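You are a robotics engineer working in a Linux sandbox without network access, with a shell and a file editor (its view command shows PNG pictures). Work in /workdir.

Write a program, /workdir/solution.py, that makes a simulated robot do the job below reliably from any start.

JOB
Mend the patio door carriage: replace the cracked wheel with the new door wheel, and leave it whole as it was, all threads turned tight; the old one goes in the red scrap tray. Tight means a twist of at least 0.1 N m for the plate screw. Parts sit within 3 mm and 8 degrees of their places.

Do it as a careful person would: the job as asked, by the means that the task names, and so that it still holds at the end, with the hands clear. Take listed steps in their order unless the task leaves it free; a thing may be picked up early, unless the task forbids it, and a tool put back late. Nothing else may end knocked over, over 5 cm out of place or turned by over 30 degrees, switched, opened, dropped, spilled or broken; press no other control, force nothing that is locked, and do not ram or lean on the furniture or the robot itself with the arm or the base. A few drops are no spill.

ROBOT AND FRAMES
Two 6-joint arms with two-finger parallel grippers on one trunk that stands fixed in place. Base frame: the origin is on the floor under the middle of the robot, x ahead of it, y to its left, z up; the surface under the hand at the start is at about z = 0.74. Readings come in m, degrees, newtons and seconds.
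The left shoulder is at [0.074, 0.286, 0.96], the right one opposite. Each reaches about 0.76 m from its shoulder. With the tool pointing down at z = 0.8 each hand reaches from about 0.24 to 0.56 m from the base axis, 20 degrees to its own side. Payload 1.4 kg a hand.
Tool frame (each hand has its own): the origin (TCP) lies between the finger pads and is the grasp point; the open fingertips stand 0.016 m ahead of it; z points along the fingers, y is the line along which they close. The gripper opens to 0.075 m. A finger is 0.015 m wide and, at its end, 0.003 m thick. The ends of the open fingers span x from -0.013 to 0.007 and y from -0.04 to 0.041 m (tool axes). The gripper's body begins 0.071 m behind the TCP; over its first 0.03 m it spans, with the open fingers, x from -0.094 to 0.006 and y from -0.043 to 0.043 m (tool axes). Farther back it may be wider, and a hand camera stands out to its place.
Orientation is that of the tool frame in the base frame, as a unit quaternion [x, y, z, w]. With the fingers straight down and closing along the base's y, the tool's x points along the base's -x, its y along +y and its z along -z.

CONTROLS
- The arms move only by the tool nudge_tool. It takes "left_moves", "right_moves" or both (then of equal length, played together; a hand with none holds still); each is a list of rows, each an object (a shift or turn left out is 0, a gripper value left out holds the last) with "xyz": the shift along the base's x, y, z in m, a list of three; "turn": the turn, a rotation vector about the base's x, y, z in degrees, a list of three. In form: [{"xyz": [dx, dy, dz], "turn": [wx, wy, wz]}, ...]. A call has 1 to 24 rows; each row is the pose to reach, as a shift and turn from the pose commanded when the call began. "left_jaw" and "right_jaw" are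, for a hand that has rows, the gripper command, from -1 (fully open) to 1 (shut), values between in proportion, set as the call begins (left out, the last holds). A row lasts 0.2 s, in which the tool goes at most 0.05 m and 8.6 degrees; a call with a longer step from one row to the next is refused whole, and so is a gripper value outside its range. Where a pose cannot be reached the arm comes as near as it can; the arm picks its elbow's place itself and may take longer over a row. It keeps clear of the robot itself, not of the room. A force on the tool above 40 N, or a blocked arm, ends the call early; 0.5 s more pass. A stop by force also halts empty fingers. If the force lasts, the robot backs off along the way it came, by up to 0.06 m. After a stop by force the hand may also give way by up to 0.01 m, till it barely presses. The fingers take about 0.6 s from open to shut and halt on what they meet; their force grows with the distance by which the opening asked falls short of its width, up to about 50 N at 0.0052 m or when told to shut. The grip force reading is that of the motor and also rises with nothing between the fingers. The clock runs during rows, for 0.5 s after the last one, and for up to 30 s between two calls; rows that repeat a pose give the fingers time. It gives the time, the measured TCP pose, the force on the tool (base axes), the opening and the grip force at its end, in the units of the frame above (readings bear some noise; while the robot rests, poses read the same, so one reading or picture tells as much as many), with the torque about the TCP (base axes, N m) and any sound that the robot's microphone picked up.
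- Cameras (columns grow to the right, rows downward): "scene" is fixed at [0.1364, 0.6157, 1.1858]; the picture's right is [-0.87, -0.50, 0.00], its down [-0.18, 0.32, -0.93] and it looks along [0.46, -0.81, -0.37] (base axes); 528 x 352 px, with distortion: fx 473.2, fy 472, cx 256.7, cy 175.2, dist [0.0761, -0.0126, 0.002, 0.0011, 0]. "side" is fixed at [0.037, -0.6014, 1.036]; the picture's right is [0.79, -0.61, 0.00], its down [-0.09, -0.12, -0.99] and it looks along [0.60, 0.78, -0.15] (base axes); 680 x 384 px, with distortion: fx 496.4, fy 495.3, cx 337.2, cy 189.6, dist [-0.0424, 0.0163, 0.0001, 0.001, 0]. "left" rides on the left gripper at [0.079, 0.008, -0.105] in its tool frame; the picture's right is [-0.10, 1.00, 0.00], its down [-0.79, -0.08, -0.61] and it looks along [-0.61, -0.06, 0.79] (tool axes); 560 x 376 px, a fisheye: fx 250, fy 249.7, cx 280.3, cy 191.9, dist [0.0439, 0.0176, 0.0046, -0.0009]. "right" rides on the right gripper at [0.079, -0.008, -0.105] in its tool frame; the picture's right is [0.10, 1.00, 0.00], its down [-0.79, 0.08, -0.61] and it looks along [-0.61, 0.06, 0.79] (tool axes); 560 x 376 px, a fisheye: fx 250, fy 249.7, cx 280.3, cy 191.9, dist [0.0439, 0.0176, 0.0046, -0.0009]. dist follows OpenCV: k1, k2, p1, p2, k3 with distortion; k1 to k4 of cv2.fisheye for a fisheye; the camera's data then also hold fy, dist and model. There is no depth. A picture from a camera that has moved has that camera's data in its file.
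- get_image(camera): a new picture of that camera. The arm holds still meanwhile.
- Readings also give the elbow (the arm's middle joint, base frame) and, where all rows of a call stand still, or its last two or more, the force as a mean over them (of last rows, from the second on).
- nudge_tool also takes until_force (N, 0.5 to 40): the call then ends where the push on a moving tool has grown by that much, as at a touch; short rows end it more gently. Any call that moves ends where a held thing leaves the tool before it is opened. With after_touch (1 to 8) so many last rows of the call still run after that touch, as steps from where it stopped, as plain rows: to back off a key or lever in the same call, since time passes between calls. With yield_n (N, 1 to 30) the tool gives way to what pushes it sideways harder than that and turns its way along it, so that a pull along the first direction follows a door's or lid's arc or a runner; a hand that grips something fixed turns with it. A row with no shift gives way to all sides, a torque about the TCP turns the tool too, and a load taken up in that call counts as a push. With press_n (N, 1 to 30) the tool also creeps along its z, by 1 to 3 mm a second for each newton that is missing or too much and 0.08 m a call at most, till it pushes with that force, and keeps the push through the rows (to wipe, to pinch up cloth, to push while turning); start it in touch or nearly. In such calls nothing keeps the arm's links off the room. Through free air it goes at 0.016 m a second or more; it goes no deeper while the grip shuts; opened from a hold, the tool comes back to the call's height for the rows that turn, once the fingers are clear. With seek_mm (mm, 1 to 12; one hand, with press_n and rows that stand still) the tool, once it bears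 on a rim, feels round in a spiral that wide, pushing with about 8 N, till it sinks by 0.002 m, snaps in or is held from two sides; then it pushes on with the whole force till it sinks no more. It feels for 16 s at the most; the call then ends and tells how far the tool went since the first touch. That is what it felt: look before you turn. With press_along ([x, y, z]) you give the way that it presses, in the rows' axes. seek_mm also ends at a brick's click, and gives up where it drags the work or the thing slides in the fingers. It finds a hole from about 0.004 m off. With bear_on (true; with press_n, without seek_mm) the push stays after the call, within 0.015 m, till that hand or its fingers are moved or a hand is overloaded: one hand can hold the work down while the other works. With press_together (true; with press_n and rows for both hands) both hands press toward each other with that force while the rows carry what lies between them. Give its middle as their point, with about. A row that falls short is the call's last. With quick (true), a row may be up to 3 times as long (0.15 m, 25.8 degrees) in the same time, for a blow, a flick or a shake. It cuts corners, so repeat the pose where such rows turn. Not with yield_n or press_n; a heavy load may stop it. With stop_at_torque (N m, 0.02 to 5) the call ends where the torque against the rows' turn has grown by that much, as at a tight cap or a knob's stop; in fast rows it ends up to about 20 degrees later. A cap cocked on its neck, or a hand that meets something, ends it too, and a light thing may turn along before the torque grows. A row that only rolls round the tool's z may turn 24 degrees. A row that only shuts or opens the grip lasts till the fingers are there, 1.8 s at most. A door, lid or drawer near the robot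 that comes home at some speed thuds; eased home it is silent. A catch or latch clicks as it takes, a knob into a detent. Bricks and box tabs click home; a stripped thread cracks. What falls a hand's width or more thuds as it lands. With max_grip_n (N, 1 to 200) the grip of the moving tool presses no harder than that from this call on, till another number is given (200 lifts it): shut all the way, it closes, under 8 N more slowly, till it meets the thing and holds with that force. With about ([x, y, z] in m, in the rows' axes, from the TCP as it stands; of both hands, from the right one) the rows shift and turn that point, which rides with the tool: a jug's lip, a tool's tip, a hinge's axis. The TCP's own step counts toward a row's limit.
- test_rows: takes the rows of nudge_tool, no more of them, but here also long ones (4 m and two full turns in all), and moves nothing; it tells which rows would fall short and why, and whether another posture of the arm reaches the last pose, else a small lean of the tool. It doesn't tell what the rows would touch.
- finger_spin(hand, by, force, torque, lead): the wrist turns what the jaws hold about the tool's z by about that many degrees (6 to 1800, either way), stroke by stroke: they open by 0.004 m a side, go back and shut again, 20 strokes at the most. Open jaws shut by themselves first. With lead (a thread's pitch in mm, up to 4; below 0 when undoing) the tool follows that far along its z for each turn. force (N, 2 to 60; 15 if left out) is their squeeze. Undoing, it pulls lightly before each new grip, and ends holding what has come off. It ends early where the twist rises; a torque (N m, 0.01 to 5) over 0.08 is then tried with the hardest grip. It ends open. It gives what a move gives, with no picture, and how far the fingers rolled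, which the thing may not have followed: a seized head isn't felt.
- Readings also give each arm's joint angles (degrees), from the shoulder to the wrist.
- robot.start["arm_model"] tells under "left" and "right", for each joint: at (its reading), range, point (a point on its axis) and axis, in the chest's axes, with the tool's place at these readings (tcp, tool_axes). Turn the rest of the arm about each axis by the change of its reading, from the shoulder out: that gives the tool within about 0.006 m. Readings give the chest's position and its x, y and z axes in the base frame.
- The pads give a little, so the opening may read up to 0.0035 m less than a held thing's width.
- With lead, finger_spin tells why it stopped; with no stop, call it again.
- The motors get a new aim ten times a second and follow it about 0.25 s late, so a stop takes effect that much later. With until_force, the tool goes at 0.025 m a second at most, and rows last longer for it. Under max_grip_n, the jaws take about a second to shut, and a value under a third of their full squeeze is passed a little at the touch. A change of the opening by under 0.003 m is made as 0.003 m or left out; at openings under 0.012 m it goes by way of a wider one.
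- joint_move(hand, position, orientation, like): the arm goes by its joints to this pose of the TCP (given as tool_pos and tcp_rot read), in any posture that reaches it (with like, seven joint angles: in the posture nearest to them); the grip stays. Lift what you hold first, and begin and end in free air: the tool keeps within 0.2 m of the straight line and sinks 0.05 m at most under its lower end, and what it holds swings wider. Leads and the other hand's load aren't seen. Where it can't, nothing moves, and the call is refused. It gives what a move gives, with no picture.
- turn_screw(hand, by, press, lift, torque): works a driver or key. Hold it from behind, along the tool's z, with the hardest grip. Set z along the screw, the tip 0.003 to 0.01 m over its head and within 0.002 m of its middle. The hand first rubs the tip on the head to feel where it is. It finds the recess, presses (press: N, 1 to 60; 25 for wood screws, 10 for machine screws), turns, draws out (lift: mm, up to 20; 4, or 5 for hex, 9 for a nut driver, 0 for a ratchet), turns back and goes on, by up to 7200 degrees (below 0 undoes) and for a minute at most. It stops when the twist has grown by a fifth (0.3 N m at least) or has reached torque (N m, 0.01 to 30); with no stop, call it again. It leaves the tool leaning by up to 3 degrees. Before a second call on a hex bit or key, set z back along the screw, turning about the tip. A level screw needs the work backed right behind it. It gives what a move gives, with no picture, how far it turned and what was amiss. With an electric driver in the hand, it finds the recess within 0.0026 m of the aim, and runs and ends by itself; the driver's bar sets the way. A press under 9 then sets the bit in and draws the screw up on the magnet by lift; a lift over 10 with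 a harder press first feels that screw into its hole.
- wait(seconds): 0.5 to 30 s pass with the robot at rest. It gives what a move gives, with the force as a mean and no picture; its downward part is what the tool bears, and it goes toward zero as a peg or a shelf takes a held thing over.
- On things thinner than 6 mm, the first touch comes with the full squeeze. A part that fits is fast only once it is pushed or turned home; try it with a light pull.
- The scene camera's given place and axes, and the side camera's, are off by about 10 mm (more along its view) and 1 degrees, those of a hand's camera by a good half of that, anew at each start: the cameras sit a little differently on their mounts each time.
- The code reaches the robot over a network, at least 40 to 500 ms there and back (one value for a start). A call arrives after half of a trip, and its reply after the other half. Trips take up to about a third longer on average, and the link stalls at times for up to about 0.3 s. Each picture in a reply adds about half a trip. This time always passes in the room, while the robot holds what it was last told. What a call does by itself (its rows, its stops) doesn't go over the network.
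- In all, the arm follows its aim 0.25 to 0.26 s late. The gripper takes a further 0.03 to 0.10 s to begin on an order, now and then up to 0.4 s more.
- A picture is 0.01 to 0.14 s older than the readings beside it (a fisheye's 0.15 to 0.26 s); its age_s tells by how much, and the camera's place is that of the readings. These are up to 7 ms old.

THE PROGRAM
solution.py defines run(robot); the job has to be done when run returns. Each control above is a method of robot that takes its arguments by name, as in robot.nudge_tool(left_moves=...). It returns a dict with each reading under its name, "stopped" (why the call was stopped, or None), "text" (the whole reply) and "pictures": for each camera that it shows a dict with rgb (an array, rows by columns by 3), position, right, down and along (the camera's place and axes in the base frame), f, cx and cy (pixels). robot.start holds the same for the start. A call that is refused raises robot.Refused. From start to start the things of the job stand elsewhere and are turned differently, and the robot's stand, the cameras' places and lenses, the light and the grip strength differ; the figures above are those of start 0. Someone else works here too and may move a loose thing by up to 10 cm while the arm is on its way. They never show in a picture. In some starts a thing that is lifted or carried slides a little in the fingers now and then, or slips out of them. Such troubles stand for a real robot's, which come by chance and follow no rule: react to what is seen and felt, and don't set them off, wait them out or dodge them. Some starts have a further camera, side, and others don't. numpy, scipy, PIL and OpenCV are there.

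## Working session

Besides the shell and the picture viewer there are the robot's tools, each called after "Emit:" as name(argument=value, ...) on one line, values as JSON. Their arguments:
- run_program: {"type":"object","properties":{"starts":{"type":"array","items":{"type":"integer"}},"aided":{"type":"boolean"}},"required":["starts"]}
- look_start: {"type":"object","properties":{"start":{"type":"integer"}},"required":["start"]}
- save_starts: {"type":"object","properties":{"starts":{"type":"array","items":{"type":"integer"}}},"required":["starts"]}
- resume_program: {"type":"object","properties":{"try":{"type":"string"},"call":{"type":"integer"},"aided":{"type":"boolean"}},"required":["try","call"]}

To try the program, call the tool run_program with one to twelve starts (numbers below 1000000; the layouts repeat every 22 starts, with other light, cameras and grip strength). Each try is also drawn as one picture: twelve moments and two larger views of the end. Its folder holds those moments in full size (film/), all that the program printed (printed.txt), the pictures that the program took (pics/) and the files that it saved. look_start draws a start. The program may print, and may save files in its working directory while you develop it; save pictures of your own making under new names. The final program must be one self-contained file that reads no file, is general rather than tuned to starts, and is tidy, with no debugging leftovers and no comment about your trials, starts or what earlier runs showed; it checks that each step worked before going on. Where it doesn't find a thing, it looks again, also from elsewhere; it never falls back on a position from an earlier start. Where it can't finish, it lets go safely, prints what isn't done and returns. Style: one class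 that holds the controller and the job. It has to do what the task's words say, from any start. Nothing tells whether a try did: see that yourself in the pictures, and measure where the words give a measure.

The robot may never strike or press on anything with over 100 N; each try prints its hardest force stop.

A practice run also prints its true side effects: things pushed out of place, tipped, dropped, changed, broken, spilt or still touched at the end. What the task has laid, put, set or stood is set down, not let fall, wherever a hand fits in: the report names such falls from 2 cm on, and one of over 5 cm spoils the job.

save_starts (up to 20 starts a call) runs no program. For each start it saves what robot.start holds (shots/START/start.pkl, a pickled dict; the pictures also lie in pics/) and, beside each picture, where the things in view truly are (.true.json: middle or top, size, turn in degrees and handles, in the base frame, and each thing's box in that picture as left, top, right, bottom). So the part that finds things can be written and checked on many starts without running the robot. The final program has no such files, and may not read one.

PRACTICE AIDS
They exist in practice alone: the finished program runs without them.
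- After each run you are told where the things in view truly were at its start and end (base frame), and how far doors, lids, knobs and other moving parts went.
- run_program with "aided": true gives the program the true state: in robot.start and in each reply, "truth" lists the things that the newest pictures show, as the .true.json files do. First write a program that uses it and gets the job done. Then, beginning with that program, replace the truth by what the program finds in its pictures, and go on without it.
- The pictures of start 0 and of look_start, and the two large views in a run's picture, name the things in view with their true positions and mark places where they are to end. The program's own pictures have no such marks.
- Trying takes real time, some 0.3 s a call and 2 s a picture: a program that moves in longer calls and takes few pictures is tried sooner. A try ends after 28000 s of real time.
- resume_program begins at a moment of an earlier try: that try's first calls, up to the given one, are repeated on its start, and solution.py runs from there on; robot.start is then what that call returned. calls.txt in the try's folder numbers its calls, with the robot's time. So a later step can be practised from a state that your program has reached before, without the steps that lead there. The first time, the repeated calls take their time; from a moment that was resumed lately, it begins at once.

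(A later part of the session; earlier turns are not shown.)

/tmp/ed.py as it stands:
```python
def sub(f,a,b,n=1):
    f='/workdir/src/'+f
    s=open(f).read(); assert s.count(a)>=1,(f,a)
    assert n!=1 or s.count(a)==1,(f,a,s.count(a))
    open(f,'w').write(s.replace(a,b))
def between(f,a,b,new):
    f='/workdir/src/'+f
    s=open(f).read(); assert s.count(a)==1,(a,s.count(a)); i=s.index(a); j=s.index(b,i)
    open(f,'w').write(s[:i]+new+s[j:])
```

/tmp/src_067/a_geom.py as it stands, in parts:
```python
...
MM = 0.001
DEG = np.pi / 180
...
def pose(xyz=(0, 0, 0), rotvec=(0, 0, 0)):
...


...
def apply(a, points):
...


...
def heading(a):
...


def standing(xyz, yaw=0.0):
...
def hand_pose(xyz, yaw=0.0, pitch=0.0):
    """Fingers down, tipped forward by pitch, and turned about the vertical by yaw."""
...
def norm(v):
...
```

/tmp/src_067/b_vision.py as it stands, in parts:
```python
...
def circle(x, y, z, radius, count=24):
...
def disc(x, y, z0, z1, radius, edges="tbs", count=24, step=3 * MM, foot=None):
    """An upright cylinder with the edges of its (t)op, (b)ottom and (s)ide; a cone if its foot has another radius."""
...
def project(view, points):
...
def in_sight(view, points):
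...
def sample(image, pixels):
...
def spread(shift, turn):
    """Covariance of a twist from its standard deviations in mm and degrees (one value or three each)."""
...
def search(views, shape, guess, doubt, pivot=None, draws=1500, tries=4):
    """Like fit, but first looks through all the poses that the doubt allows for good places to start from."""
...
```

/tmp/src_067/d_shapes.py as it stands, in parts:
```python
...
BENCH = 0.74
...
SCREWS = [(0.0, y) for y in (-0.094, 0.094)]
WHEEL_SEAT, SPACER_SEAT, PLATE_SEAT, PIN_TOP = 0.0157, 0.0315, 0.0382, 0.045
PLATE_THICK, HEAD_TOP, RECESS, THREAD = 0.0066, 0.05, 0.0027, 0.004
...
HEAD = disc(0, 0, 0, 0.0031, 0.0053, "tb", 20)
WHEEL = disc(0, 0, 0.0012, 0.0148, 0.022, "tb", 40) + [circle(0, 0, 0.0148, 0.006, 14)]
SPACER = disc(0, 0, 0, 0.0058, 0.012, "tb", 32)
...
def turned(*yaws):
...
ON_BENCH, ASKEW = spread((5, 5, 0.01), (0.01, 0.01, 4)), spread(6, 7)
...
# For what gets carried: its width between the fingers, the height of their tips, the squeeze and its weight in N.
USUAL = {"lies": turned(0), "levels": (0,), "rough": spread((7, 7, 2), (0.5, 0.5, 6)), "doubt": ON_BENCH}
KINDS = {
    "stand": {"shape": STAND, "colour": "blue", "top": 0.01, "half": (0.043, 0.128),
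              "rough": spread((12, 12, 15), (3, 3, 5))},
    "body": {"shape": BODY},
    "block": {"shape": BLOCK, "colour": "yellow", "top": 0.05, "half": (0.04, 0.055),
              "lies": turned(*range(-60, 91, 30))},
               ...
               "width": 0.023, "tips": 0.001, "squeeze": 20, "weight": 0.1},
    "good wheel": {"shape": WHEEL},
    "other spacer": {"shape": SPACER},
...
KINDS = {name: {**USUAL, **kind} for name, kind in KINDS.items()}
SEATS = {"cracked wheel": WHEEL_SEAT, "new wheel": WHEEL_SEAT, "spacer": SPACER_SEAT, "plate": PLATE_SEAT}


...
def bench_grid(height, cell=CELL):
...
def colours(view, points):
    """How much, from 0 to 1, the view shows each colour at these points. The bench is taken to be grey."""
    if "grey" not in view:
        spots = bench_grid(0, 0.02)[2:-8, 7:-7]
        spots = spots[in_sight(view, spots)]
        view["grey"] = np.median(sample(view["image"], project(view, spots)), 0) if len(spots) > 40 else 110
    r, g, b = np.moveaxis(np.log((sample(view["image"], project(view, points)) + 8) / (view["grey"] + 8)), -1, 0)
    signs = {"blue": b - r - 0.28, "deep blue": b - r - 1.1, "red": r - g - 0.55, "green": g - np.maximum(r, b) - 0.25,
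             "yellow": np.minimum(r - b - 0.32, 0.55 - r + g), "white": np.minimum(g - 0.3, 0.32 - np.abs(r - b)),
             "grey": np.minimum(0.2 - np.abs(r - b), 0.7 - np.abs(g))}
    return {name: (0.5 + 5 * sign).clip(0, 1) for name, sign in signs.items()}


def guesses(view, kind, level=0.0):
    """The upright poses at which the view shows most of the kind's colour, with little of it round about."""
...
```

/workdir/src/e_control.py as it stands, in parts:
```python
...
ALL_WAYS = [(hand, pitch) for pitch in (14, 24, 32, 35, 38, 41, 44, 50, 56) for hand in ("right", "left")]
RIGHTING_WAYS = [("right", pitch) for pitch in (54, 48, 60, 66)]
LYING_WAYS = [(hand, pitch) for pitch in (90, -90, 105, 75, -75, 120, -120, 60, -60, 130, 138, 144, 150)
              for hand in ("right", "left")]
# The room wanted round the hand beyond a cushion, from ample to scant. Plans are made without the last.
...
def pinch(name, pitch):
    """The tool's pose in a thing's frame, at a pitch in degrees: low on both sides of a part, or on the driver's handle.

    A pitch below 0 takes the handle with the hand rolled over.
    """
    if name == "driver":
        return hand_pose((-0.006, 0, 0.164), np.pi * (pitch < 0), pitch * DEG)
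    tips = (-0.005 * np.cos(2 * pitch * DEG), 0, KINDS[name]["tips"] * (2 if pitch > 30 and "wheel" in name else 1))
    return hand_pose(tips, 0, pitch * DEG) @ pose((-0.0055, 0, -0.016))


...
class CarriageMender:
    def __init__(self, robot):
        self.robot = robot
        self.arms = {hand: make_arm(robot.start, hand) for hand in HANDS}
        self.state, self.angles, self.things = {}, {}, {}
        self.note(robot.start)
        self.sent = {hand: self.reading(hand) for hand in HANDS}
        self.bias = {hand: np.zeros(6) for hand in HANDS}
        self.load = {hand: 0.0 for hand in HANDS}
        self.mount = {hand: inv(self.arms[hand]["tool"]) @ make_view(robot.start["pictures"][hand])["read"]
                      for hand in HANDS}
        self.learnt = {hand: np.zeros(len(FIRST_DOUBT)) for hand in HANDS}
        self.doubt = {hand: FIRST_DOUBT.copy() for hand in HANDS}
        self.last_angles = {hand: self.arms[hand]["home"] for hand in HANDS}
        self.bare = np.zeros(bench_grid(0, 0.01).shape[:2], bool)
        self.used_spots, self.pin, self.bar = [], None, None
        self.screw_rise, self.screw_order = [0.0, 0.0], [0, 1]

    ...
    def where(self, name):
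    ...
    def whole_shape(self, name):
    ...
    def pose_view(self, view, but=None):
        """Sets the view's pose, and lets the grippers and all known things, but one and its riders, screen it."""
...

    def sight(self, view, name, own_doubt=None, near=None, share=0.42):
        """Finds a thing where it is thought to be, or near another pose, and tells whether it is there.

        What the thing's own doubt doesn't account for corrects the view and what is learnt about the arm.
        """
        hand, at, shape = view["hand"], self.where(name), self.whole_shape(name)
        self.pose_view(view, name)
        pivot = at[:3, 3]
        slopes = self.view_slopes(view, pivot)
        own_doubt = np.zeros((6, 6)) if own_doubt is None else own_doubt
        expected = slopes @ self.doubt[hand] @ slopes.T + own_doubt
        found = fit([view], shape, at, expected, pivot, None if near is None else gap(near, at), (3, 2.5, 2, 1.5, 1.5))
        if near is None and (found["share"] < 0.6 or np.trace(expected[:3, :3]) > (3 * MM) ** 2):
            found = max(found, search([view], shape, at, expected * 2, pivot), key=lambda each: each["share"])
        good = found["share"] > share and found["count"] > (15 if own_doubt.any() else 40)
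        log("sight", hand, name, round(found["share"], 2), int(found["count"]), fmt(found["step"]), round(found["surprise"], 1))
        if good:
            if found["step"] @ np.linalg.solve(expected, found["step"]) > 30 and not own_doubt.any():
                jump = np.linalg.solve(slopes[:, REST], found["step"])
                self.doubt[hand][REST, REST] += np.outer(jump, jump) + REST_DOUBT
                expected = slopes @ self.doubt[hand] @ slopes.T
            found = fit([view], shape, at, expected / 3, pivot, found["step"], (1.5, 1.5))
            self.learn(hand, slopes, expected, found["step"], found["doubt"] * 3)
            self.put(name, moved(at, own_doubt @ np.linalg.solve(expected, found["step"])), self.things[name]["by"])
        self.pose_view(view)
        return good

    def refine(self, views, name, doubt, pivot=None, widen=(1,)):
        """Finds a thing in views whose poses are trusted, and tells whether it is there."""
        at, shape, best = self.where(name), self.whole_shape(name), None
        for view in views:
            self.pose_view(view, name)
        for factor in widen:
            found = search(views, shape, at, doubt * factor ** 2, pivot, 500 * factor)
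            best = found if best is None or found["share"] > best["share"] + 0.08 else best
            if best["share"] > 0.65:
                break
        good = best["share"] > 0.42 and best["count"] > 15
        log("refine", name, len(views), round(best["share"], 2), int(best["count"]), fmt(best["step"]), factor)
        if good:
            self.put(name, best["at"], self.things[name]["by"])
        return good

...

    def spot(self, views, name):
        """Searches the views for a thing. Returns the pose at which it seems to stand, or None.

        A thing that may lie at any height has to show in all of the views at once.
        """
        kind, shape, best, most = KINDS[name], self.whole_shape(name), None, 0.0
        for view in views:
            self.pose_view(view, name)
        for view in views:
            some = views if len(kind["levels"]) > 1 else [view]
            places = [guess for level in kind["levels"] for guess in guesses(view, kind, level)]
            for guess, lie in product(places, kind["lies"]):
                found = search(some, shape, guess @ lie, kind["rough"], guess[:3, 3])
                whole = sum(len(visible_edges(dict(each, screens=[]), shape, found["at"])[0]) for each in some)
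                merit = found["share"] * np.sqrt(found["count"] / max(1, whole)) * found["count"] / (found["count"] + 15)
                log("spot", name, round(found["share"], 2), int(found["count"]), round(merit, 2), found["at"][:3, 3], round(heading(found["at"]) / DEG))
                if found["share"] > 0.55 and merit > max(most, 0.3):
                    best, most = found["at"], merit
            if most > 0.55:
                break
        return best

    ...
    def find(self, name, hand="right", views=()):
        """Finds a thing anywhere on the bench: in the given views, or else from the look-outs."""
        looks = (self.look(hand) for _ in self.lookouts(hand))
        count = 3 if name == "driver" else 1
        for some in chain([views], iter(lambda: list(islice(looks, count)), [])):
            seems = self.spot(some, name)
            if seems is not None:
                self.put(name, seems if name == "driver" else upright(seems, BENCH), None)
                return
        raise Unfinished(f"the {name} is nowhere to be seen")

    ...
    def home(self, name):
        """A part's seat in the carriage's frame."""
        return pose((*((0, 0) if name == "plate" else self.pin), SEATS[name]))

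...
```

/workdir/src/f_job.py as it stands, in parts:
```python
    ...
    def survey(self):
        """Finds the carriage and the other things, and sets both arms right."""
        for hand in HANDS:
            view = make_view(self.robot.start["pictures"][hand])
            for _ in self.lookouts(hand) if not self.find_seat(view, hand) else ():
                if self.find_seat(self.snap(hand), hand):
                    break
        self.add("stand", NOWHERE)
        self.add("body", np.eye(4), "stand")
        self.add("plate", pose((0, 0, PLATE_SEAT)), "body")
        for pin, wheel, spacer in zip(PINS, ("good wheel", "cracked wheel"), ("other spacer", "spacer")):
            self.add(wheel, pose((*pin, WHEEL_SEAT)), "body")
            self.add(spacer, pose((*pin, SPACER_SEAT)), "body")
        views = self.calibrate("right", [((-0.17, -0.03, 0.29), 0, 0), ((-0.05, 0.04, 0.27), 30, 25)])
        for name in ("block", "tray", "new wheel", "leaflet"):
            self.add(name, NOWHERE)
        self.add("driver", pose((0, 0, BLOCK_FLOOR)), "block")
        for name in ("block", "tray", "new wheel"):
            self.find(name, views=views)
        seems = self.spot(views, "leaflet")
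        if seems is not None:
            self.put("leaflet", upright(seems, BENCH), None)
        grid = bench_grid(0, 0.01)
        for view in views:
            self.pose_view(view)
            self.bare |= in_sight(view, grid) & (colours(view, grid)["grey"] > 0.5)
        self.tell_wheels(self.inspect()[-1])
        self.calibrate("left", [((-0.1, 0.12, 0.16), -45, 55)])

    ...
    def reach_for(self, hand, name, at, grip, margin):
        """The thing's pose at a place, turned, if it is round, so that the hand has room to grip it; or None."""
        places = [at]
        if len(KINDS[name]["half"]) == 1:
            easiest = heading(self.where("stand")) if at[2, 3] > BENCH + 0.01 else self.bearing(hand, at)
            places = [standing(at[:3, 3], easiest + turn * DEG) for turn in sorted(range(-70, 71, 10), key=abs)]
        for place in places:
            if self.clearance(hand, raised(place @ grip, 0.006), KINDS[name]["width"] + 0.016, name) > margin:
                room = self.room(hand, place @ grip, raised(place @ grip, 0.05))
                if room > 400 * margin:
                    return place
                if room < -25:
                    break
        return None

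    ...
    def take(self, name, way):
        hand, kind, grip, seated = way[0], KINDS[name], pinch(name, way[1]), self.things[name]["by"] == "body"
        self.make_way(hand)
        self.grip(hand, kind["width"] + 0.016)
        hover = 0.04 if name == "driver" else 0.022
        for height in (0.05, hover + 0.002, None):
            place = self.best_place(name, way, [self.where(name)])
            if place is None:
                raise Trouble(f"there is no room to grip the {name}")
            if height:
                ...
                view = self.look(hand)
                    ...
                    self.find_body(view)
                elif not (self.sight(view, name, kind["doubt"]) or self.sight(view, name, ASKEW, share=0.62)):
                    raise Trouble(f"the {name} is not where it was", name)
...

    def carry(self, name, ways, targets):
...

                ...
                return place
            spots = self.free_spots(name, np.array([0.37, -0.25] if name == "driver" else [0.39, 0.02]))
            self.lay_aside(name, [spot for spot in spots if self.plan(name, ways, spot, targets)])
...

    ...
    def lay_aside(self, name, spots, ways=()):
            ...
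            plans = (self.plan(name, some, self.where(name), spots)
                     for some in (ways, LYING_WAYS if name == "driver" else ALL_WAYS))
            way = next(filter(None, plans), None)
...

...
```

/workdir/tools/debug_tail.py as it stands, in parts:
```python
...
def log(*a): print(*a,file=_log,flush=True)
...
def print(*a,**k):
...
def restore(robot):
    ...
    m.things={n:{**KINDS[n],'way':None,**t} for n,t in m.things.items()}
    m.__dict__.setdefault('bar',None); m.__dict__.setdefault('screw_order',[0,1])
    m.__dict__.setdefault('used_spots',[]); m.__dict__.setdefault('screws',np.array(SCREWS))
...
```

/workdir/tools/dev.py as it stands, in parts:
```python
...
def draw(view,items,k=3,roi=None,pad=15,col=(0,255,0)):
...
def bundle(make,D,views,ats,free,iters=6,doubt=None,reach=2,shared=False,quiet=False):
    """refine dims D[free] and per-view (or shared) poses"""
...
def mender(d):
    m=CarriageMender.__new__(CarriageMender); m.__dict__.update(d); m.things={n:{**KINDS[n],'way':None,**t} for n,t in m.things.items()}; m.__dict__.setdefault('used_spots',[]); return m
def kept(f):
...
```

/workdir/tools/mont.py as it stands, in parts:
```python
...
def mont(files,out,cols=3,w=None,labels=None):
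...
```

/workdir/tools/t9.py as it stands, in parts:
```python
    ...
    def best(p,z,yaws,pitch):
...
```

View /tmp/m.png

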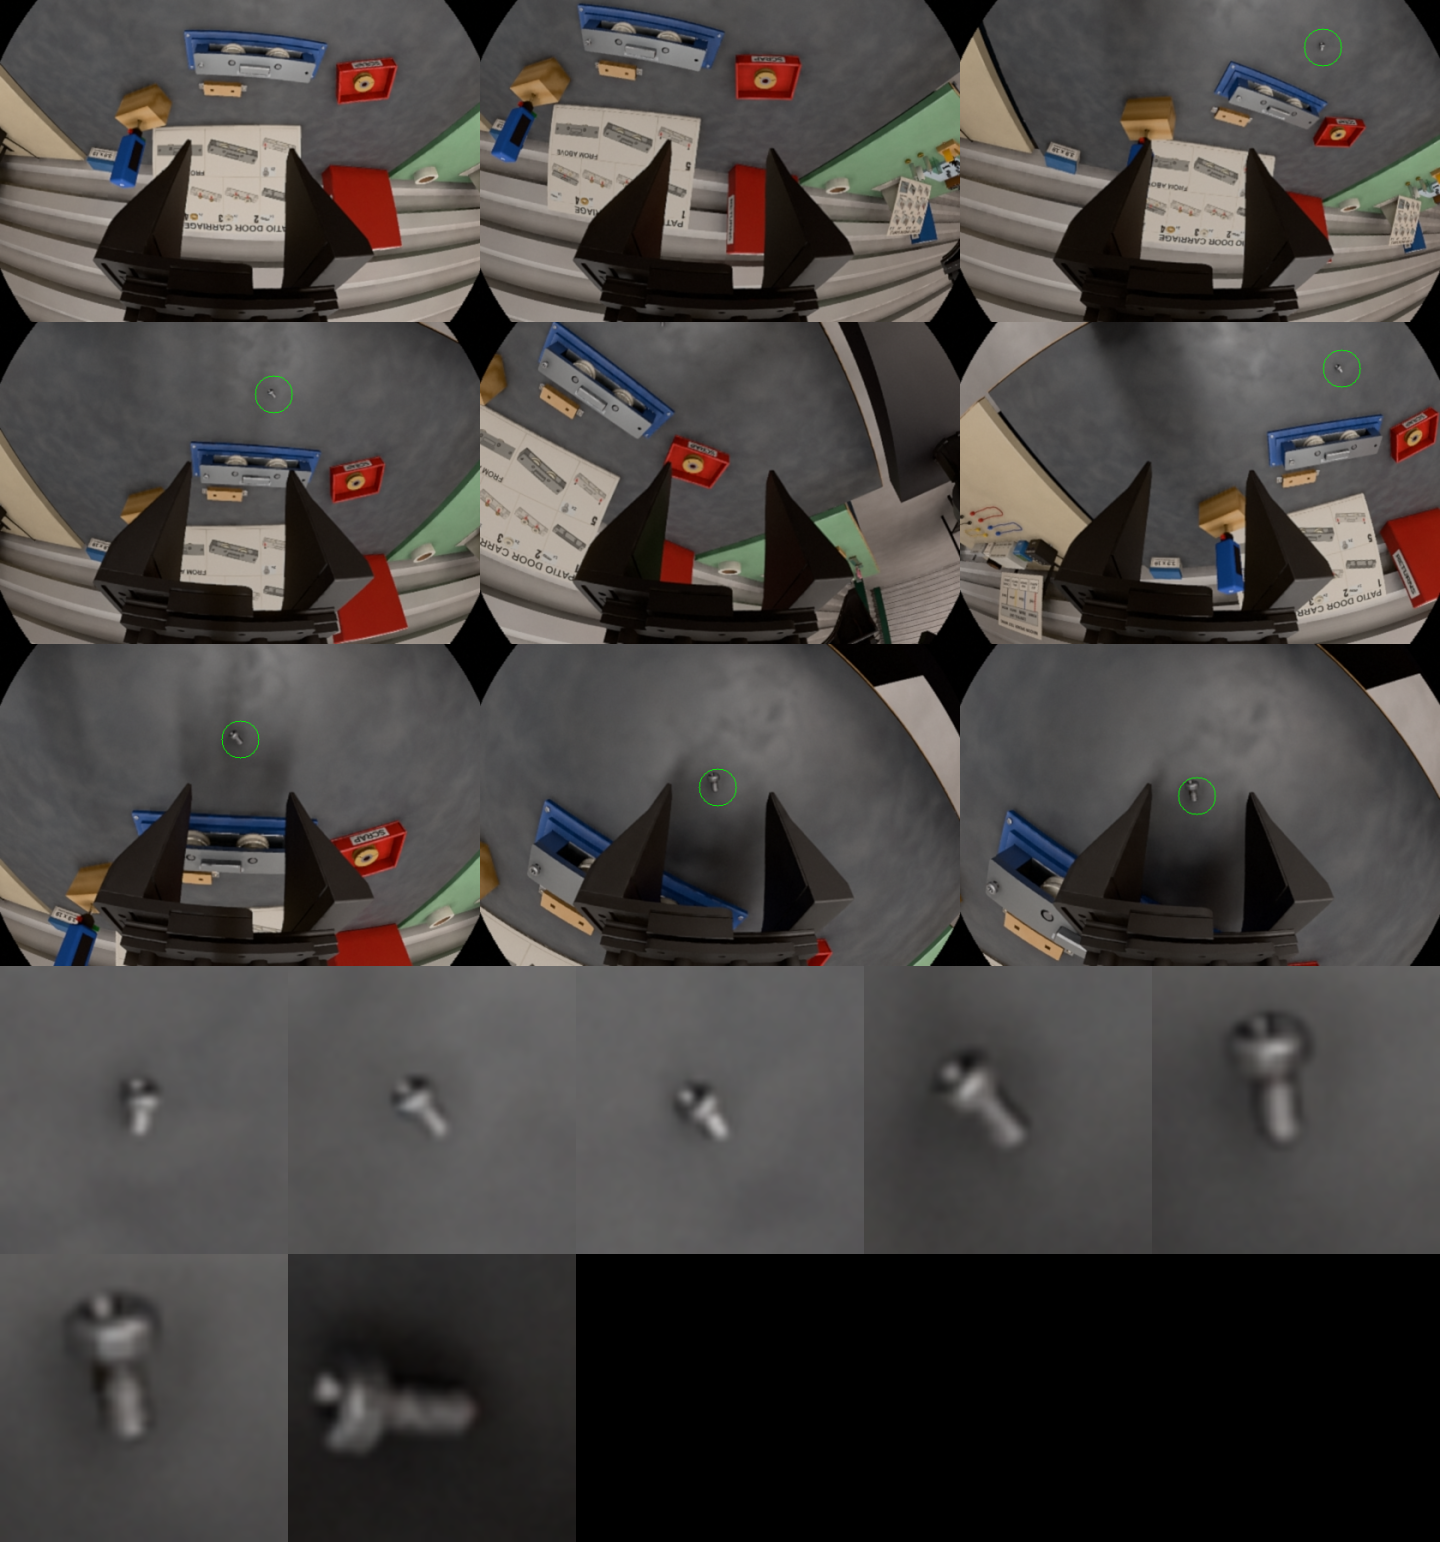

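```bash
cd /workdir && cp -r src /tmp/src_089 && cat > /tmp/a.py <<'E'
exec(open('/workdir/tools/dev.py').read())
def make(D):
    return (disc(0,0,0,D['l'],D['r'],"bs",12,1.2*MM)+disc(0,0,D['l'],D['h'],D['R'],"bs",28,1.2*MM)+disc(0,0,D['h'],D['t'],D['q'],"ts",16,0.7*MM,D['R']))
D=dict(l=0.011,r=0.0026,h=0.0141,R=0.0053,t=0.016,q=0.003)
LY=pose((-0.0078,0,0.0025),(0,76*DEG,0))
ims=[];V=[];A=[]
for f in sorted(glob.glob('runs/090_start113/v_*.pkl')):
    v,m=kept(f); p=m.where('body')[:3,3]+np.array([-150,11,0])*MM
    u=project(v,p[None])[0]
    if u[1]<25: continue
    R=[search([v],make(D),standing(p,y*DEG)@LY,spread((3,3,0.3),(1,1,15)),p,500) for y in range(0,360,45)]
    b=max(R,key=lambda r:r['share'])
    print(f[-8:],[(round(r['share'],2),round(heading(r['at'])/DEG)) for r in R],int(b['count']),apply(b['at'],(0,0,0.008))-p)
    ims.append(draw(v,[(make(D),b['at'])],300,pad=8)); V.append(v);A.append(b['at'])
mont(ims,'/tmp/m.png',4)
bundle(make,D,V[3:],A[3:],list(D),doubt=spread((2,2,0.3),(1,1,5)))
E
time python3 /tmp/a.py
```

```text
_309.pkl [(0.41, 8), (0.42, 67), (0.49, 89), (0.51, 134), (0.63, -152), (0.62, -134), (0.47, -99), (0.42, -49)] 42 [-0.0004 -0.003   0.0044]
_311.pkl [(0.41, 12), (0.36, 54), (0.37, 85), (0.41, 139), (0.61, -157), (0.59, -146), (0.43, -93), (0.42, -45)] 42 [-0.0018 -0.0034  0.0044]
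_315.pkl [(0.43, 7), (0.42, 62), (0.46, 91), (0.47, 139), (0.58, -153), (0.58, -144), (0.36, -83), (0.36, -45)] 34 [-0.0011 -0.0051  0.0044]
_318.pkl [(0.35, 12), (0.29, 59), (0.36, 77), (0.3, 143), (0.37, -159), (0.49, -139), (0.32, -83), (0.4, -52)] 33 [-0.0027 -0.0032  0.0044]
_320.pkl [(0.26, 0), (0.25, 46), (0.31, 110), (0.36, 143), (0.35, -169), (0.47, -130), (0.35, -109), (0.28, -50)] 33 [-0.0028 -0.0054  0.0044]
_322.pkl [(0.25, 0), (0.2, 44), (0.23, 102), (0.33, 120), (0.29, -164), (0.54, -142), (0.31, -95), (0.26, -37)] 37 [-0.0011 -0.0056  0.0044]
_325.pkl [(0.29, -14), (0.24, 52), (0.39, 112), (0.39, 114), (0.25, -180), (0.39, -131), (0.3, -102), (0.22, -56)] 27 [-0.0023 -0.0035  0.0044]
rms 0.307 l=10.69(0.34) r=2.59(0.14) h=13.43(0.46) R=5.49(0.22) t=15.02(0.30) q=3.51(0.21)
real	0m5.801s
user	0m5.934s
sys	0m0.064s
```

View /tmp/m.png

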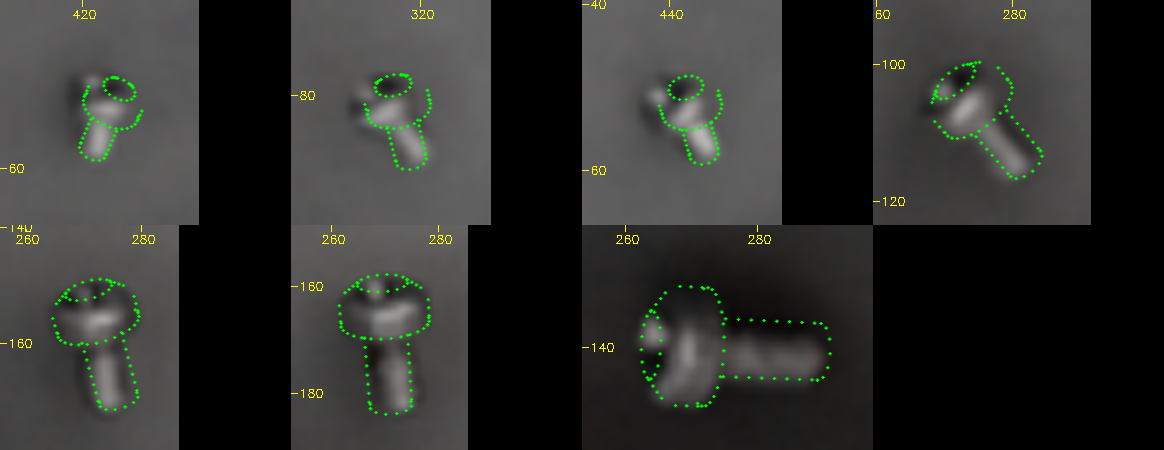

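```bash
cd /workdir && cat > /tmp/p.py <<'E'
exec(open('/workdir/tools/ed.py').read())
# shapes
sub('d_shapes.py','''WHEEL = disc(''','''SCREW = disc(0, 0, 0, 0.0108, 0.0026, "bs", 12, 1.2 * MM) + disc(0, 0, 0.0108, 0.0137, 0.0054, "bs", 28, 1.2 * MM)
SCREW += disc(0, 0, 0.0137, 0.0154, 0.0034, "ts", 16, 0.7 * MM, 0.0054)
WHEEL = disc(''')
sub('d_shapes.py','''USUAL = {"lies": turned(0), "levels": (0,), "rough": spread((7, 7, 2), (0.5, 0.5, 6)), "doubt": ON_BENCH}''',
'''USUAL = {"lies": turned(0), "levels": (0,), "rough": spread((7, 7, 2), (0.5, 0.5, 6)), "doubt": ON_BENCH, "share": 0.42}''')
sub('d_shapes.py','''    "good wheel": {"shape": WHEEL},''','''    "screw": {"shape": SCREW, "colour": "speck", "top": 0.005, "half": (0.008,), "share": 0.28,
              "lies": [turn @ pose((-0.0078, 0, 0.0025), (0, 76 * DEG, 0)) for turn in turned(*range(0, 360, 30))],
              "rough": spread((3, 3, 0.3), (1, 1, 12)), "doubt": spread((3, 3, 0.3), (1, 1, 15)),
              "width": 0.01, "squeeze": 200, "weight": 0.0},
    "good wheel": {"shape": WHEEL},''')
sub('d_shapes.py','''"spacer": SPACER_SEAT, "plate": PLATE_SEAT}
''','''"spacer": SPACER_SEAT, "plate": PLATE_SEAT,
         "screw": PLATE_SEAT}
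TOPPLING = ("driver", "screw")
''')
sub('d_shapes.py','''    r, g, b = np.moveaxis(np.log((sample(view["image"], project(view, points)) + 8) / (view["grey"] + 8)), -1, 0)
''','''        green = view["image"][..., 1]
        view["specks"] = cv2.GaussianBlur(np.abs(np.log((green + 8) / (cv2.medianBlur(np.uint8(green), 21) + 8.0))), (0, 0), 1.2)
    pixels = project(view, points)
    r, g, b = np.moveaxis(np.log((sample(view["image"], pixels) + 8) / (view["grey"] + 8)), -1, 0)
''')
sub('d_shapes.py','''0.7 - np.abs(g))}''','''0.7 - np.abs(g)), "speck": sample(view["specks"], pixels) - 0.12}''')
# control
sub('e_control.py','''RIGHTING_WAYS = [("right", pitch) for pitch in (54, 48, 60, 66)]
''','''RIGHTING_WAYS = [("right", pitch) for pitch in (54, 48, 60, 66)]
SCREW_WAYS = [("right", pitch) for pitch in (45, 50, 55)]
''')
sub('e_control.py','''    tips = (-0.005''','''    if name == "screw":
        return hand_pose((0, 0, 0.0122), np.pi * (pitch < 0), pitch * DEG) @ pose((-0.0012, 0, -0.0125))
    tips = (-0.005''')
sub('e_control.py','''self.used_spots, self.pin, self.bar = [], None, None''','''self.used_spots, self.pin, self.hole, self.bar = [], None, None, None''')
sub('e_control.py','''near=None, share=0.42):''','''near=None, sure=0.0):''')
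sub('e_control.py','''        good = found["share"] > share and found''','''        good = found["share"] > KINDS[name]["share"] + sure and found''')
sub('f_job.py','''ASKEW, share=0.62)''','''ASKEW, sure=0.2)''')
sub('e_control.py','''good = best["share"] > 0.42 and''','''good = best["share"] > KINDS[name]["share"] and''')
sub('e_control.py','''def spot(self, views, name):''','''def spot(self, views, name, levels=None):''')
sub('e_control.py','''self.whole_shape(name), None, 0.0
''','''self.whole_shape(name), None, 0.0
        levels = levels or kind["levels"]
''')
sub('e_control.py','''            some = views if len(kind["levels"]) > 1 else [view]
            places = [guess for level in kind["levels"] for guess''','''            some = views if any(levels) else [view]
            places = [guess for level in levels for guess''')
sub('e_control.py','''if found["share"] > 0.55 and merit''','''if found["share"] > kind["share"] + 0.13 and merit''')
sub('e_control.py','''seems if name == "driver" else upright''','''seems if name in TOPPLING else upright''')
sub('e_control.py','''pose((*((0, 0) if name == "plate" else self.pin), SEATS[name]))''','''pose((*{"plate": (0, 0), "screw": self.hole}.get(name, self.pin), SEATS[name]))''')
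sub('f_job.py','''if len(KINDS[name]["half"]) == 1:''','''if len(KINDS[name]["half"]) == 1 and at[2, 2] > 0.5:''')
sub('f_job.py','''[0.37, -0.25] if name == "driver" else''','''[0.37, -0.25] if name in TOPPLING else''')
sub('f_job.py','''LYING_WAYS if name == "driver" else''','''LYING_WAYS if name in TOPPLING else''')
sub('f_job.py','''"new wheel", "leaflet"):''','''"new wheel", "leaflet", "screw"):''')
E
python3 /tmp/p.py; sed -i "s/    m.__dict__.setdefault('bar',None);/    m.things.setdefault('screw',dict(KINDS['screw'],at=NOWHERE,by=None,way=None)); m.__dict__.setdefault('hole',None)\n    m.__dict__.setdefault('bar',None);/" tools/debug_tail.py
sed -i "s/m.__dict__.setdefault('used_spots',\[\]); return m/m.__dict__.setdefault('used_spots',[]); m.things.setdefault('screw',dict(KINDS['screw'],at=NOWHERE,by=None,way=None)); m.__dict__.setdefault('hole',None); return m/" tools/dev.py
cat > /tmp/a.py <<'E'
exec(open('/workdir/tools/dev.py').read())
def scored(view,kind,level):
    out=[]
    for g in guesses(view,kind,level):
        grid=bench_grid(level+kind['top']); d=norm(grid[...,:2]-g[:2,3]); near=d<0.03
        P=grid[near]; d=d[near]; seen=in_sight(view,P); c=colours(view,P)['speck']*seen
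        f=lambda z:c[z].mean()/max(seen[z].mean(),0.7)
        out.append((g,f(d<0.008)-f((d>0.012)&(d<0.028))))
    return out
fs=sorted(glob.glob('runs/090_start113/v_*.pkl'))
for s in (110,111,112,114,115,116,117,118,119,120):
    L=open(f'runs/089_start{s}/log.txt').read().split('##### 3')[1]
    fs.append(f'runs/089_start{s}/'+re.search(r'snap right (v_\d+)',L)[1]+'.pkl')
K=KINDS['screw']
for f in fs:
    v,m=kept(f); v.pop('grey',None); m.pose_view(v,'screw'); row=[]
    for g,sc in scored(v,K,0):
        b=max((search([v],SCREW,g@l,K['rough'],g[:3,3],500) for l in K['lies'][::2]),key=lambda r:r['share'])
        row.append(f"{g[:2,3]} sc {sc:.2f} sh {b['share']:.2f}/{int(b['count'])}")
    print(f[-18:],' | '.join(row))
E
time python3 /tmp/a.py
```

```text
start113/v_305.pkl [0.476 0.144] sc 0.83 sh 0.42/9 | [0.46  0.176] sc 0.82 sh 0.42/3 | [ 0.444 -0.22 ] sc 0.77 sh 0.62/19
start113/v_307.pkl [ 0.764 -0.48 ] sc 0.83 sh 0.72/9 | [0.844 0.32 ] sc 0.77 sh 0.10/4 | [ 0.444 -0.176] sc 0.78 sh 0.45/23
start113/v_309.pkl [ 0.336 -0.1  ] sc 0.88 sh 0.61/32 | [ 0.708 -0.06 ] sc 0.83 sh 0.39/13 | [ 0.728 -0.264] sc 0.80 sh 0.55/25
start113/v_311.pkl [ 0.444 -0.22 ] sc 0.78 sh 0.49/18 | [0.48  0.148] sc 0.80 sh 0.40/6 | [0.696 0.   ] sc 0.79 sh 0.46/9
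start113/v_313.pkl [0.58  0.152] sc 0.86 sh 0.30/1 | [0.488 0.112] sc 0.84 sh 0.40/12 | [ 0.444 -0.204] sc 0.82 sh 0.49/21
start113/v_315.pkl [ 0.332 -0.104] sc 0.85 sh 0.59/32 | [ 0.732 -0.432] sc 0.81 sh 0.65/12 | [0.476 0.144] sc 0.80 sh 0.63/5
start113/v_318.pkl [0.48  0.152] sc 0.85 sh 0.51/8 | [ 0.444 -0.2  ] sc 0.83 sh 0.36/8 | [0.496 0.108] sc 0.81 sh 0.58/8
start113/v_320.pkl [ 0.444 -0.168] sc 0.82 sh 0.27/9 | [ 0.444 -0.224] sc 0.80 sh 0.59/28 | [ 0.44  -0.072] sc 0.79 sh 0.41/4
start113/v_322.pkl [ 0.444 -0.168] sc 0.83 sh 0.24/5 | [ 0.444 -0.22 ] sc 0.81 sh 0.54/24 | [ 0.444 -0.18 ] sc 0.76 sh 0.23/4
start113/v_325.pkl [ 0.332 -0.096] sc 0.98 sh 0.45/30 | [0.432 0.012] sc 0.81 sh 0.46/29 | [0.544 0.12 ] sc 0.80 sh 0.52/11
start110/v_152.pkl [ 0.744 -0.38 ] sc 0.75 sh 0.85/7 | [ 0.452 -0.064] sc 0.76 sh 0.42/13 | [ 0.456 -0.208] sc 0.76 sh 0.72/28
start111/v_140.pkl [0.628 0.148] sc 0.79 sh 0.60/14 | [0.68  0.108] sc 0.74 sh 0.53/25 | [ 0.448 -0.132] sc 0.73 sh 0.35/13
start112/v_145.pkl [0.632 0.052] sc 0.83 sh 0.58/11 | [0.56  0.096] sc 0.81 sh 0.54/6 | [0.684 0.124] sc 0.81 sh 0.39/15
start114/v_136.pkl [0.788 0.068] sc 0.88 sh 0.37/5 | [0.676 0.08 ] sc 0.79 sh 0.31/12 | [0.72  0.064] sc 0.77 sh 0.42/9
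start115/v_130.pkl [ 0.824 -0.4  ] sc 0.87 sh 0.56/18 | [ 0.812 -0.396] sc 0.83 sh 0.75/17 | [ 0.58  -0.064] sc 0.78 sh 0.69/35
start116/v_147.pkl [0.452 0.064] sc 0.81 sh 0.66/26 | [0.844 0.16 ] sc 0.70 sh 0.87/22 | [ 0.448 -0.016] sc 0.77 sh 0.43/15
start117/v_143.pkl [ 0.54  -0.192] sc 0.82 sh 0.66/38 | [ 0.596 -0.004] sc 0.79 sh 0.38/13 | [ 0.404 -0.228] sc 0.79 sh 0.64/24
start118/v_132.pkl [ 0.572 -0.432] sc 0.88 sh 0.72/16 | [0.564 0.144] sc 0.78 sh 0.43/11 | [ 0.592 -0.324] sc 0.77 sh 0.87/16
start119/v_137.pkl [ 0.488 -0.528] sc 0.82 sh 0.66/17 | [ 0.424 -0.092] sc 0.79 sh 0.48/17 | [ 0.824 -0.596] sc 0.75 sh 0.91/21
start120/v_137.pkl [ 0.636 -0.104] sc 0.79 sh 0.48/25 | [ 0.516 -0.116] sc 0.76 sh 0.41/13 | [ 0.632 -0.156] sc 0.74 sh 0.52/37
real	0m31.203s
user	0m36.602s
sys	0m0.355s
```

```bash
cd /workdir && cat > /tmp/p.py <<'E'
exec(open('/workdir/tools/ed.py').read())
sub('d_shapes.py','''        green = view["image"][..., 1]
        view["specks"] = cv2.GaussianBlur(np.abs(np.log((green + 8) / (cv2.medianBlur(np.uint8(green), 21) + 8.0))), (0, 0), 1.2)
    pixels = project(view, points)
    r, g, b = np.moveaxis(np.log((sample(view["image"], pixels) + 8) / (view["grey"] + 8)), -1, 0)
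''','''    r, g, b = np.moveaxis(np.log((sample(view["image"], project(view, points)) + 8) / (view["grey"] + 8)), -1, 0)
''')
sub('d_shapes.py','''0.7 - np.abs(g)), "speck": sample(view["specks"], pixels) - 0.12}''','''0.7 - np.abs(g))}''')
sub('d_shapes.py','''"colour": "speck", ''','')
open('/workdir/src/d_shapes.py','a').write('''

def specks(view, kind, level):
    """Like guesses, for a small shiny thing: the places where one stands out from plain surroundings."""
    grid = bench_grid(level + kind["top"], 2 * MM)
    green = np.uint8(view["image"][..., 1])
    contrast = cv2.GaussianBlur(np.abs(np.log((green + 8.0) / (cv2.medianBlur(green, 25) + 8.0))), (0, 0), 1.2)
    rough = np.where(in_sight(view, grid), sample(contrast, project(view, grid)), 1)
    _, _, sizes, middles = cv2.connectedComponentsWithStats(cv2.dilate(np.uint8(rough > 0.09), np.ones((3, 3))))
    return [standing((*grid[int(i + 0.5), int(j + 0.5), :2], BENCH + level))
            for (j, i), size in zip(middles, sizes) if size[4] > 40 and max(size[2:4]) < 17]
''')
sub('e_control.py','''for guess in guesses(view, kind, level)]
            for guess, lie''','''for guess in (guesses if "colour" in kind else specks)(view, kind, level)]
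            for guess, lie''')
E
python3 /tmp/p.py
cat > /tmp/a.py <<'E'
exec(open('/workdir/tools/dev.py').read())
fs=sorted(glob.glob('runs/090_start113/v_*.pkl'))
for s in (110,111,112,114,115,116,117,118,119,120):
    L=open(f'runs/089_start{s}/log.txt').read()
    for k in '345':
      fs.append(f'runs/089_start{s}/'+re.search(r'snap (right|left) (v_\d+)',L.split('##### '+k)[1])[2]+'.pkl')
K=KINDS['screw']
for f in fs:
    v,m=kept(f); m.pose_view(v,'screw'); row=[]
    for g in specks(v,K,0):
        b=max((search([v],SCREW,g@l,K['rough'],g[:3,3],500) for l in K['lies'][::2]),key=lambda r:r['share'])
        row.append(f"{g[:2,3]} sh {b['share']:.2f}/{int(b['count'])}")
    print(f[-18:],' | '.join(row))
E
time python3 /tmp/a.py
```

```text
start113/v_305.pkl [0.31  0.274] sh 0.29/20
start113/v_307.pkl [ 0.52  -0.442] sh 0.32/27
start113/v_309.pkl [ 0.336 -0.102] sh 0.60/31
start113/v_311.pkl [ 0.248 -0.572] sh 0.28/20 | [ 0.332 -0.098] sh 0.56/37
start113/v_313.pkl 
start113/v_315.pkl [ 0.216 -0.46 ] sh 0.00/0 | [0.304 0.084] sh 0.29/14 | [ 0.334 -0.102] sh 0.60/32
start113/v_318.pkl [ 0.332 -0.1  ] sh 0.43/28
start113/v_320.pkl [ 0.334 -0.1  ] sh 0.48/33 | [ 0.368 -0.366] sh 0.23/11
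start113/v_322.pkl [ 0.334 -0.1  ] sh 0.42/29
start113/v_325.pkl [ 0.332 -0.096] sh 0.45/30
start110/v_152.pkl 
start110/v_155.pkl 
start110/v_174.pkl 
start111/v_140.pkl [0.298 0.298] sh 0.29/21 | [0.576 0.204] sh 0.11/5
start111/v_143.pkl 
start111/v_162.pkl [ 0.406 -0.304] sh 0.29/13
start112/v_145.pkl [0.322 0.27 ] sh 0.30/15
start112/v_149.pkl 
start112/v_168.pkl 
start114/v_136.pkl [0.31  0.284] sh 0.29/15 | [ 0.768 -0.008] sh 0.29/15
start114/v_140.pkl 
start114/v_159.pkl 
start115/v_130.pkl [0.328 0.29 ] sh 0.34/24 | [0.34  0.324] sh 0.33/17 | [ 0.392 -0.548] sh 0.32/22
start115/v_133.pkl [ 0.434 -0.296] sh 0.29/13
start115/v_152.pkl 
start116/v_147.pkl [0.306 0.29 ] sh 0.33/23
start116/v_150.pkl 
start116/v_169.pkl 
start117/v_143.pkl [0.566 0.062] sh 0.11/5
start117/v_146.pkl [0.838 0.39 ] sh 0.27/19
start117/v_166.pkl [0.842 0.39 ] sh 0.32/12
start118/v_132.pkl [0.29  0.284] sh 0.33/16 | [0.298 0.312] sh 0.29/14 | [0.586 0.08 ] sh 0.03/1 | [0.592 0.118] sh 0.05/1
start118/v_135.pkl [0.582 0.118] sh 0.07/3 | [ 0.844 -0.592] sh 0.09/6
start118/v_156.pkl 
start119/v_137.pkl 
start119/v_140.pkl 
start119/v_159.pkl 
start120/v_137.pkl [0.618 0.04 ] sh 0.13/5
start120/v_141.pkl [0.596 0.04 ] sh 0.02/0
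start120/v_162.pkl 
real	0m54.500s
user	1m30.601s
sys	0m1.859s
```

```bash
cd /workdir && cat > /tmp/a.py <<'E'
exec(open('/workdir/tools/dev.py').read())
for d in sorted(glob.glob('runs/08[4-9]_*')):
    L=open(d+'/log.txt').read().split('\n'); snaps=[]; n=0
    for i,l in enumerate(L):
        if l.startswith('snap right'): snaps.append(l.split()[2])
        if l.startswith('>> stray?') and n<6:
            idx=int(l.split()[2]); V=[kept(f'{d}/{s}.pkl') for s in snaps[-3:]]; m=V[-1][1]; n+=1
            near=[V[0][0],V[2-idx][0]]; out=[]
            for v in near:
                c=lambda r:sample(v['image'],project(v,apply(m.where('body'),circle(*SCREWS[idx],PLATE_SEAT+PLATE_THICK,r)['edges'][:,:3])))[:,1]
                out.append((round(float(c(0.0012).mean()/np.median(c(0.009))),2),round(float(c(0.0012).max()/np.median(c(0.009))),2)))
            print(d[5:],l[9:40],out)
E
time python3 /tmp/a.py
```

```text
084_start64  0 0.49 0.51 [-1.3 -0.3]   [(0.96, 1.3), (0.8, 1.24)]
084_start64  1 0.37 0.53 [ 1.  -3.3]   [(0.84, 0.92), (0.56, 0.72)]
084_start64  0 0.5 0.54 [-0.8  0.2]   [(0.91, 1.26), (1.04, 1.25)]
084_start64  1 0.44 0.44 [-1.3 -0.7]   [(0.48, 0.59), (0.58, 0.64)]
085_start64  0 0.5 0.47 [-1.2 -0.1]   [(0.56, 0.75), (1.09, 1.53)]
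085_start64  1 0.14 0.51 [-3.1  3.9]   [(0.26, 0.32), (0.26, 0.43)]
085_start64  0 0.46 0.45 [-0.6 -0.3]   [(0.86, 1.19), (1.35, 1.58)]
085_start64  1 0.51 0.49 [-0.5 -0.4]   [(0.75, 0.96), (0.3, 0.38)]
086_start64  0 0.5 0.47 [-1.3 -0.4]   [(0.97, 1.36), (0.88, 1.33)]
086_start64  1 0.29 0.52 [6.6 4. ]   [(0.55, 0.79), (0.22, 0.39)]
086_start64  0 0.52 0.52 [-1.   0.1]   [(1.05, 1.42), (1.42, 1.92)]
086_start64  1 0.2 0.36 [7.1 8.9]   [(0.76, 0.84), (0.9, 1.21)]
086_start64  0 0.53 0.51 [-0.8  0.3]   [(0.85, 1.26), (1.36, 1.69)]
086_start64  1 0.48 0.45 [-1.2 -0.6]   [(0.62, 0.67), (0.43, 0.51)]
087_start64  0 0.28 0.45 [4.8 3.6]   [(0.09, 0.15), (0.61, 1.12)]
087_start64  1 0.43 0.44 [-1.4 -1.4]   [(0.42, 0.46), (0.75, 0.9)]
087_start64  0 0.22 0.45 [1.6 2.7]   [(0.47, 0.68), (0.42, 0.59)]
087_start64  1 0.44 0.48 [-1.6 -0.2]   [(0.42, 0.49), (0.95, 1.23)]
087_start64  0 0.5 0.5 [-0.4 -0.1]   [(0.89, 1.15), (1.18, 1.35)]
087_start64  1 0.47 0.48 [-1.6 -0.5]   [(0.49, 0.53), (0.63, 0.92)]
088_start64  0 0.49 0.53 [-1.3 -0. ]   [(0.89, 1.27), (0.83, 1.03)]
088_start64  1 0.22 0.58 [4.5 3.4]   [(0.96, 1.11), (0.84, 1.15)]
088_start64  0 0.44 0.47 [-1.2 -0.3]   [(1.06, 1.38), (1.22, 1.58)]
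088_start64  1 0.48 0.52 [-1.9 -0.8]   [(0.55, 0.64), (0.53, 0.71)]
089_start110  0 0.72 0.72 [-0.1  0.4]   [(0.98, 1.39), (1.15, 1.38)]
089_start110  1 0.74 0.74 [-0.2  0.4]   [(0.31, 0.44), (1.1, 1.25)]
089_start111  0 0.38 0.42 [-0.4  0.1]   [(1.04, 1.31), (1.18, 1.5)]
089_start111  1 0.47 0.49 [ 0.1 -0.1]   [(0.48, 0.53), (1.03, 1.32)]
089_start112  0 0.59 0.61 [-0.1  0.2]   [(1.07, 1.44), (1.19, 1.42)]
089_start112  1 0.59 0.59 [-0.7 -0.1]   [(0.43, 0.55), (0.77, 1.05)]
089_start113  0 0.59 0.58 [-0.5  0.5]   [(1.14, 1.54), (1.38, 1.59)]
089_start113  1 0.18 0.28 [-1.8 -2.5]   [(0.22, 0.41), (0.02, 0.04)]
089_start113  1 0.22 0.26 [-1.6 -2.2]   [(0.23, 0.42), (0.02, 0.06)]
089_start113  1 0.2 0.25 [-1.5 -2.1]   [(0.21, 0.31), (0.02, 0.04)]
089_start113  1 0.19 0.27 [-1.8 -2.4]   [(0.15, 0.26), (0.02, 0.03)]
089_start113  1 0.2 0.28 [-1.8 -2.5]   [(0.14, 0.24), (0.03, 0.08)]
089_start114  0 0.57 0.57 [-0.5  0. ]   [(1.17, 1.4), (1.32, 1.78)]
089_start114  1 0.6 0.6 [-0.2 -0.4]   [(0.64, 0.77), (1.09, 1.28)]
089_start115  0 0.65 0.68 [-0.1  0.3]   [(1.07, 1.33), (1.11, 1.38)]
089_start115  1 0.69 0.72 [-0.3  0.2]   [(0.41, 0.56), (1.01, 1.49)]
089_start116  0 0.61 0.59 [ 0. -0.]   [(1.14, 1.48), (1.22, 1.52)]
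089_start116  1 0.71 0.71 [-0.1  0.3]   [(0.48, 0.74), (1.06, 1.23)]
089_start117  0 0.55 0.56 [-0.4 -0.4]   [(0.88, 1.09), (1.18, 1.38)]
089_start117  1 0.16 0.37 [4.8 4.7]   [(0.65, 0.78), (0.73, 0.87)]
089_start117  0 0.56 0.55 [-0.2  0.3]   [(0.81, 0.99), (0.96, 1.09)]
089_start117  1 0.58 0.61 [ 0.2 -0.4]   [(0.7, 0.85), (1.08, 1.31)]
089_start118  0 0.56 0.56 [0.1 0.4]   [(1.04, 1.22), (1.28, 1.51)]
089_start118  1 0.57 0.59 [ 0.  -0.3]   [(0.53, 0.59), (1.01, 1.21)]
089_start119  0 0.62 0.63 [-0.2 -0.3]   [(0.83, 1.31), (1.34, 1.83)]
089_start119  1 0.62 0.63 [-0.1  0.1]   [(0.43, 0.59), (0.98, 1.27)]
089_start120  0 0.54 0.53 [-0.6 -0.6]   [(1.01, 1.35), (1.32, 1.66)]
089_start120  1 0.3 0.5 [-2.5 -1.6]   [(0.8, 1.1), (1.23, 1.67)]
089_start120  0 0.6 0.55 [-0.9 -0.1]   [(1.1, 1.41), (1.37, 1.81)]
089_start120  1 0.44 0.6 [-2.5 -2.2]   [(0.58, 0.76), (1.74, 1.98)]
089_start120  0 0.53 0.51 [-0.2 -0.4]   [(1.1, 1.4), (1.32, 1.65)]
089_start120  1 0.68 0.67 [-0.6 -0.5]   [(0.5, 0.54), (0.83, 1.07)]
real	0m0.649s
user	0m0.758s
sys	0m0.080s
```

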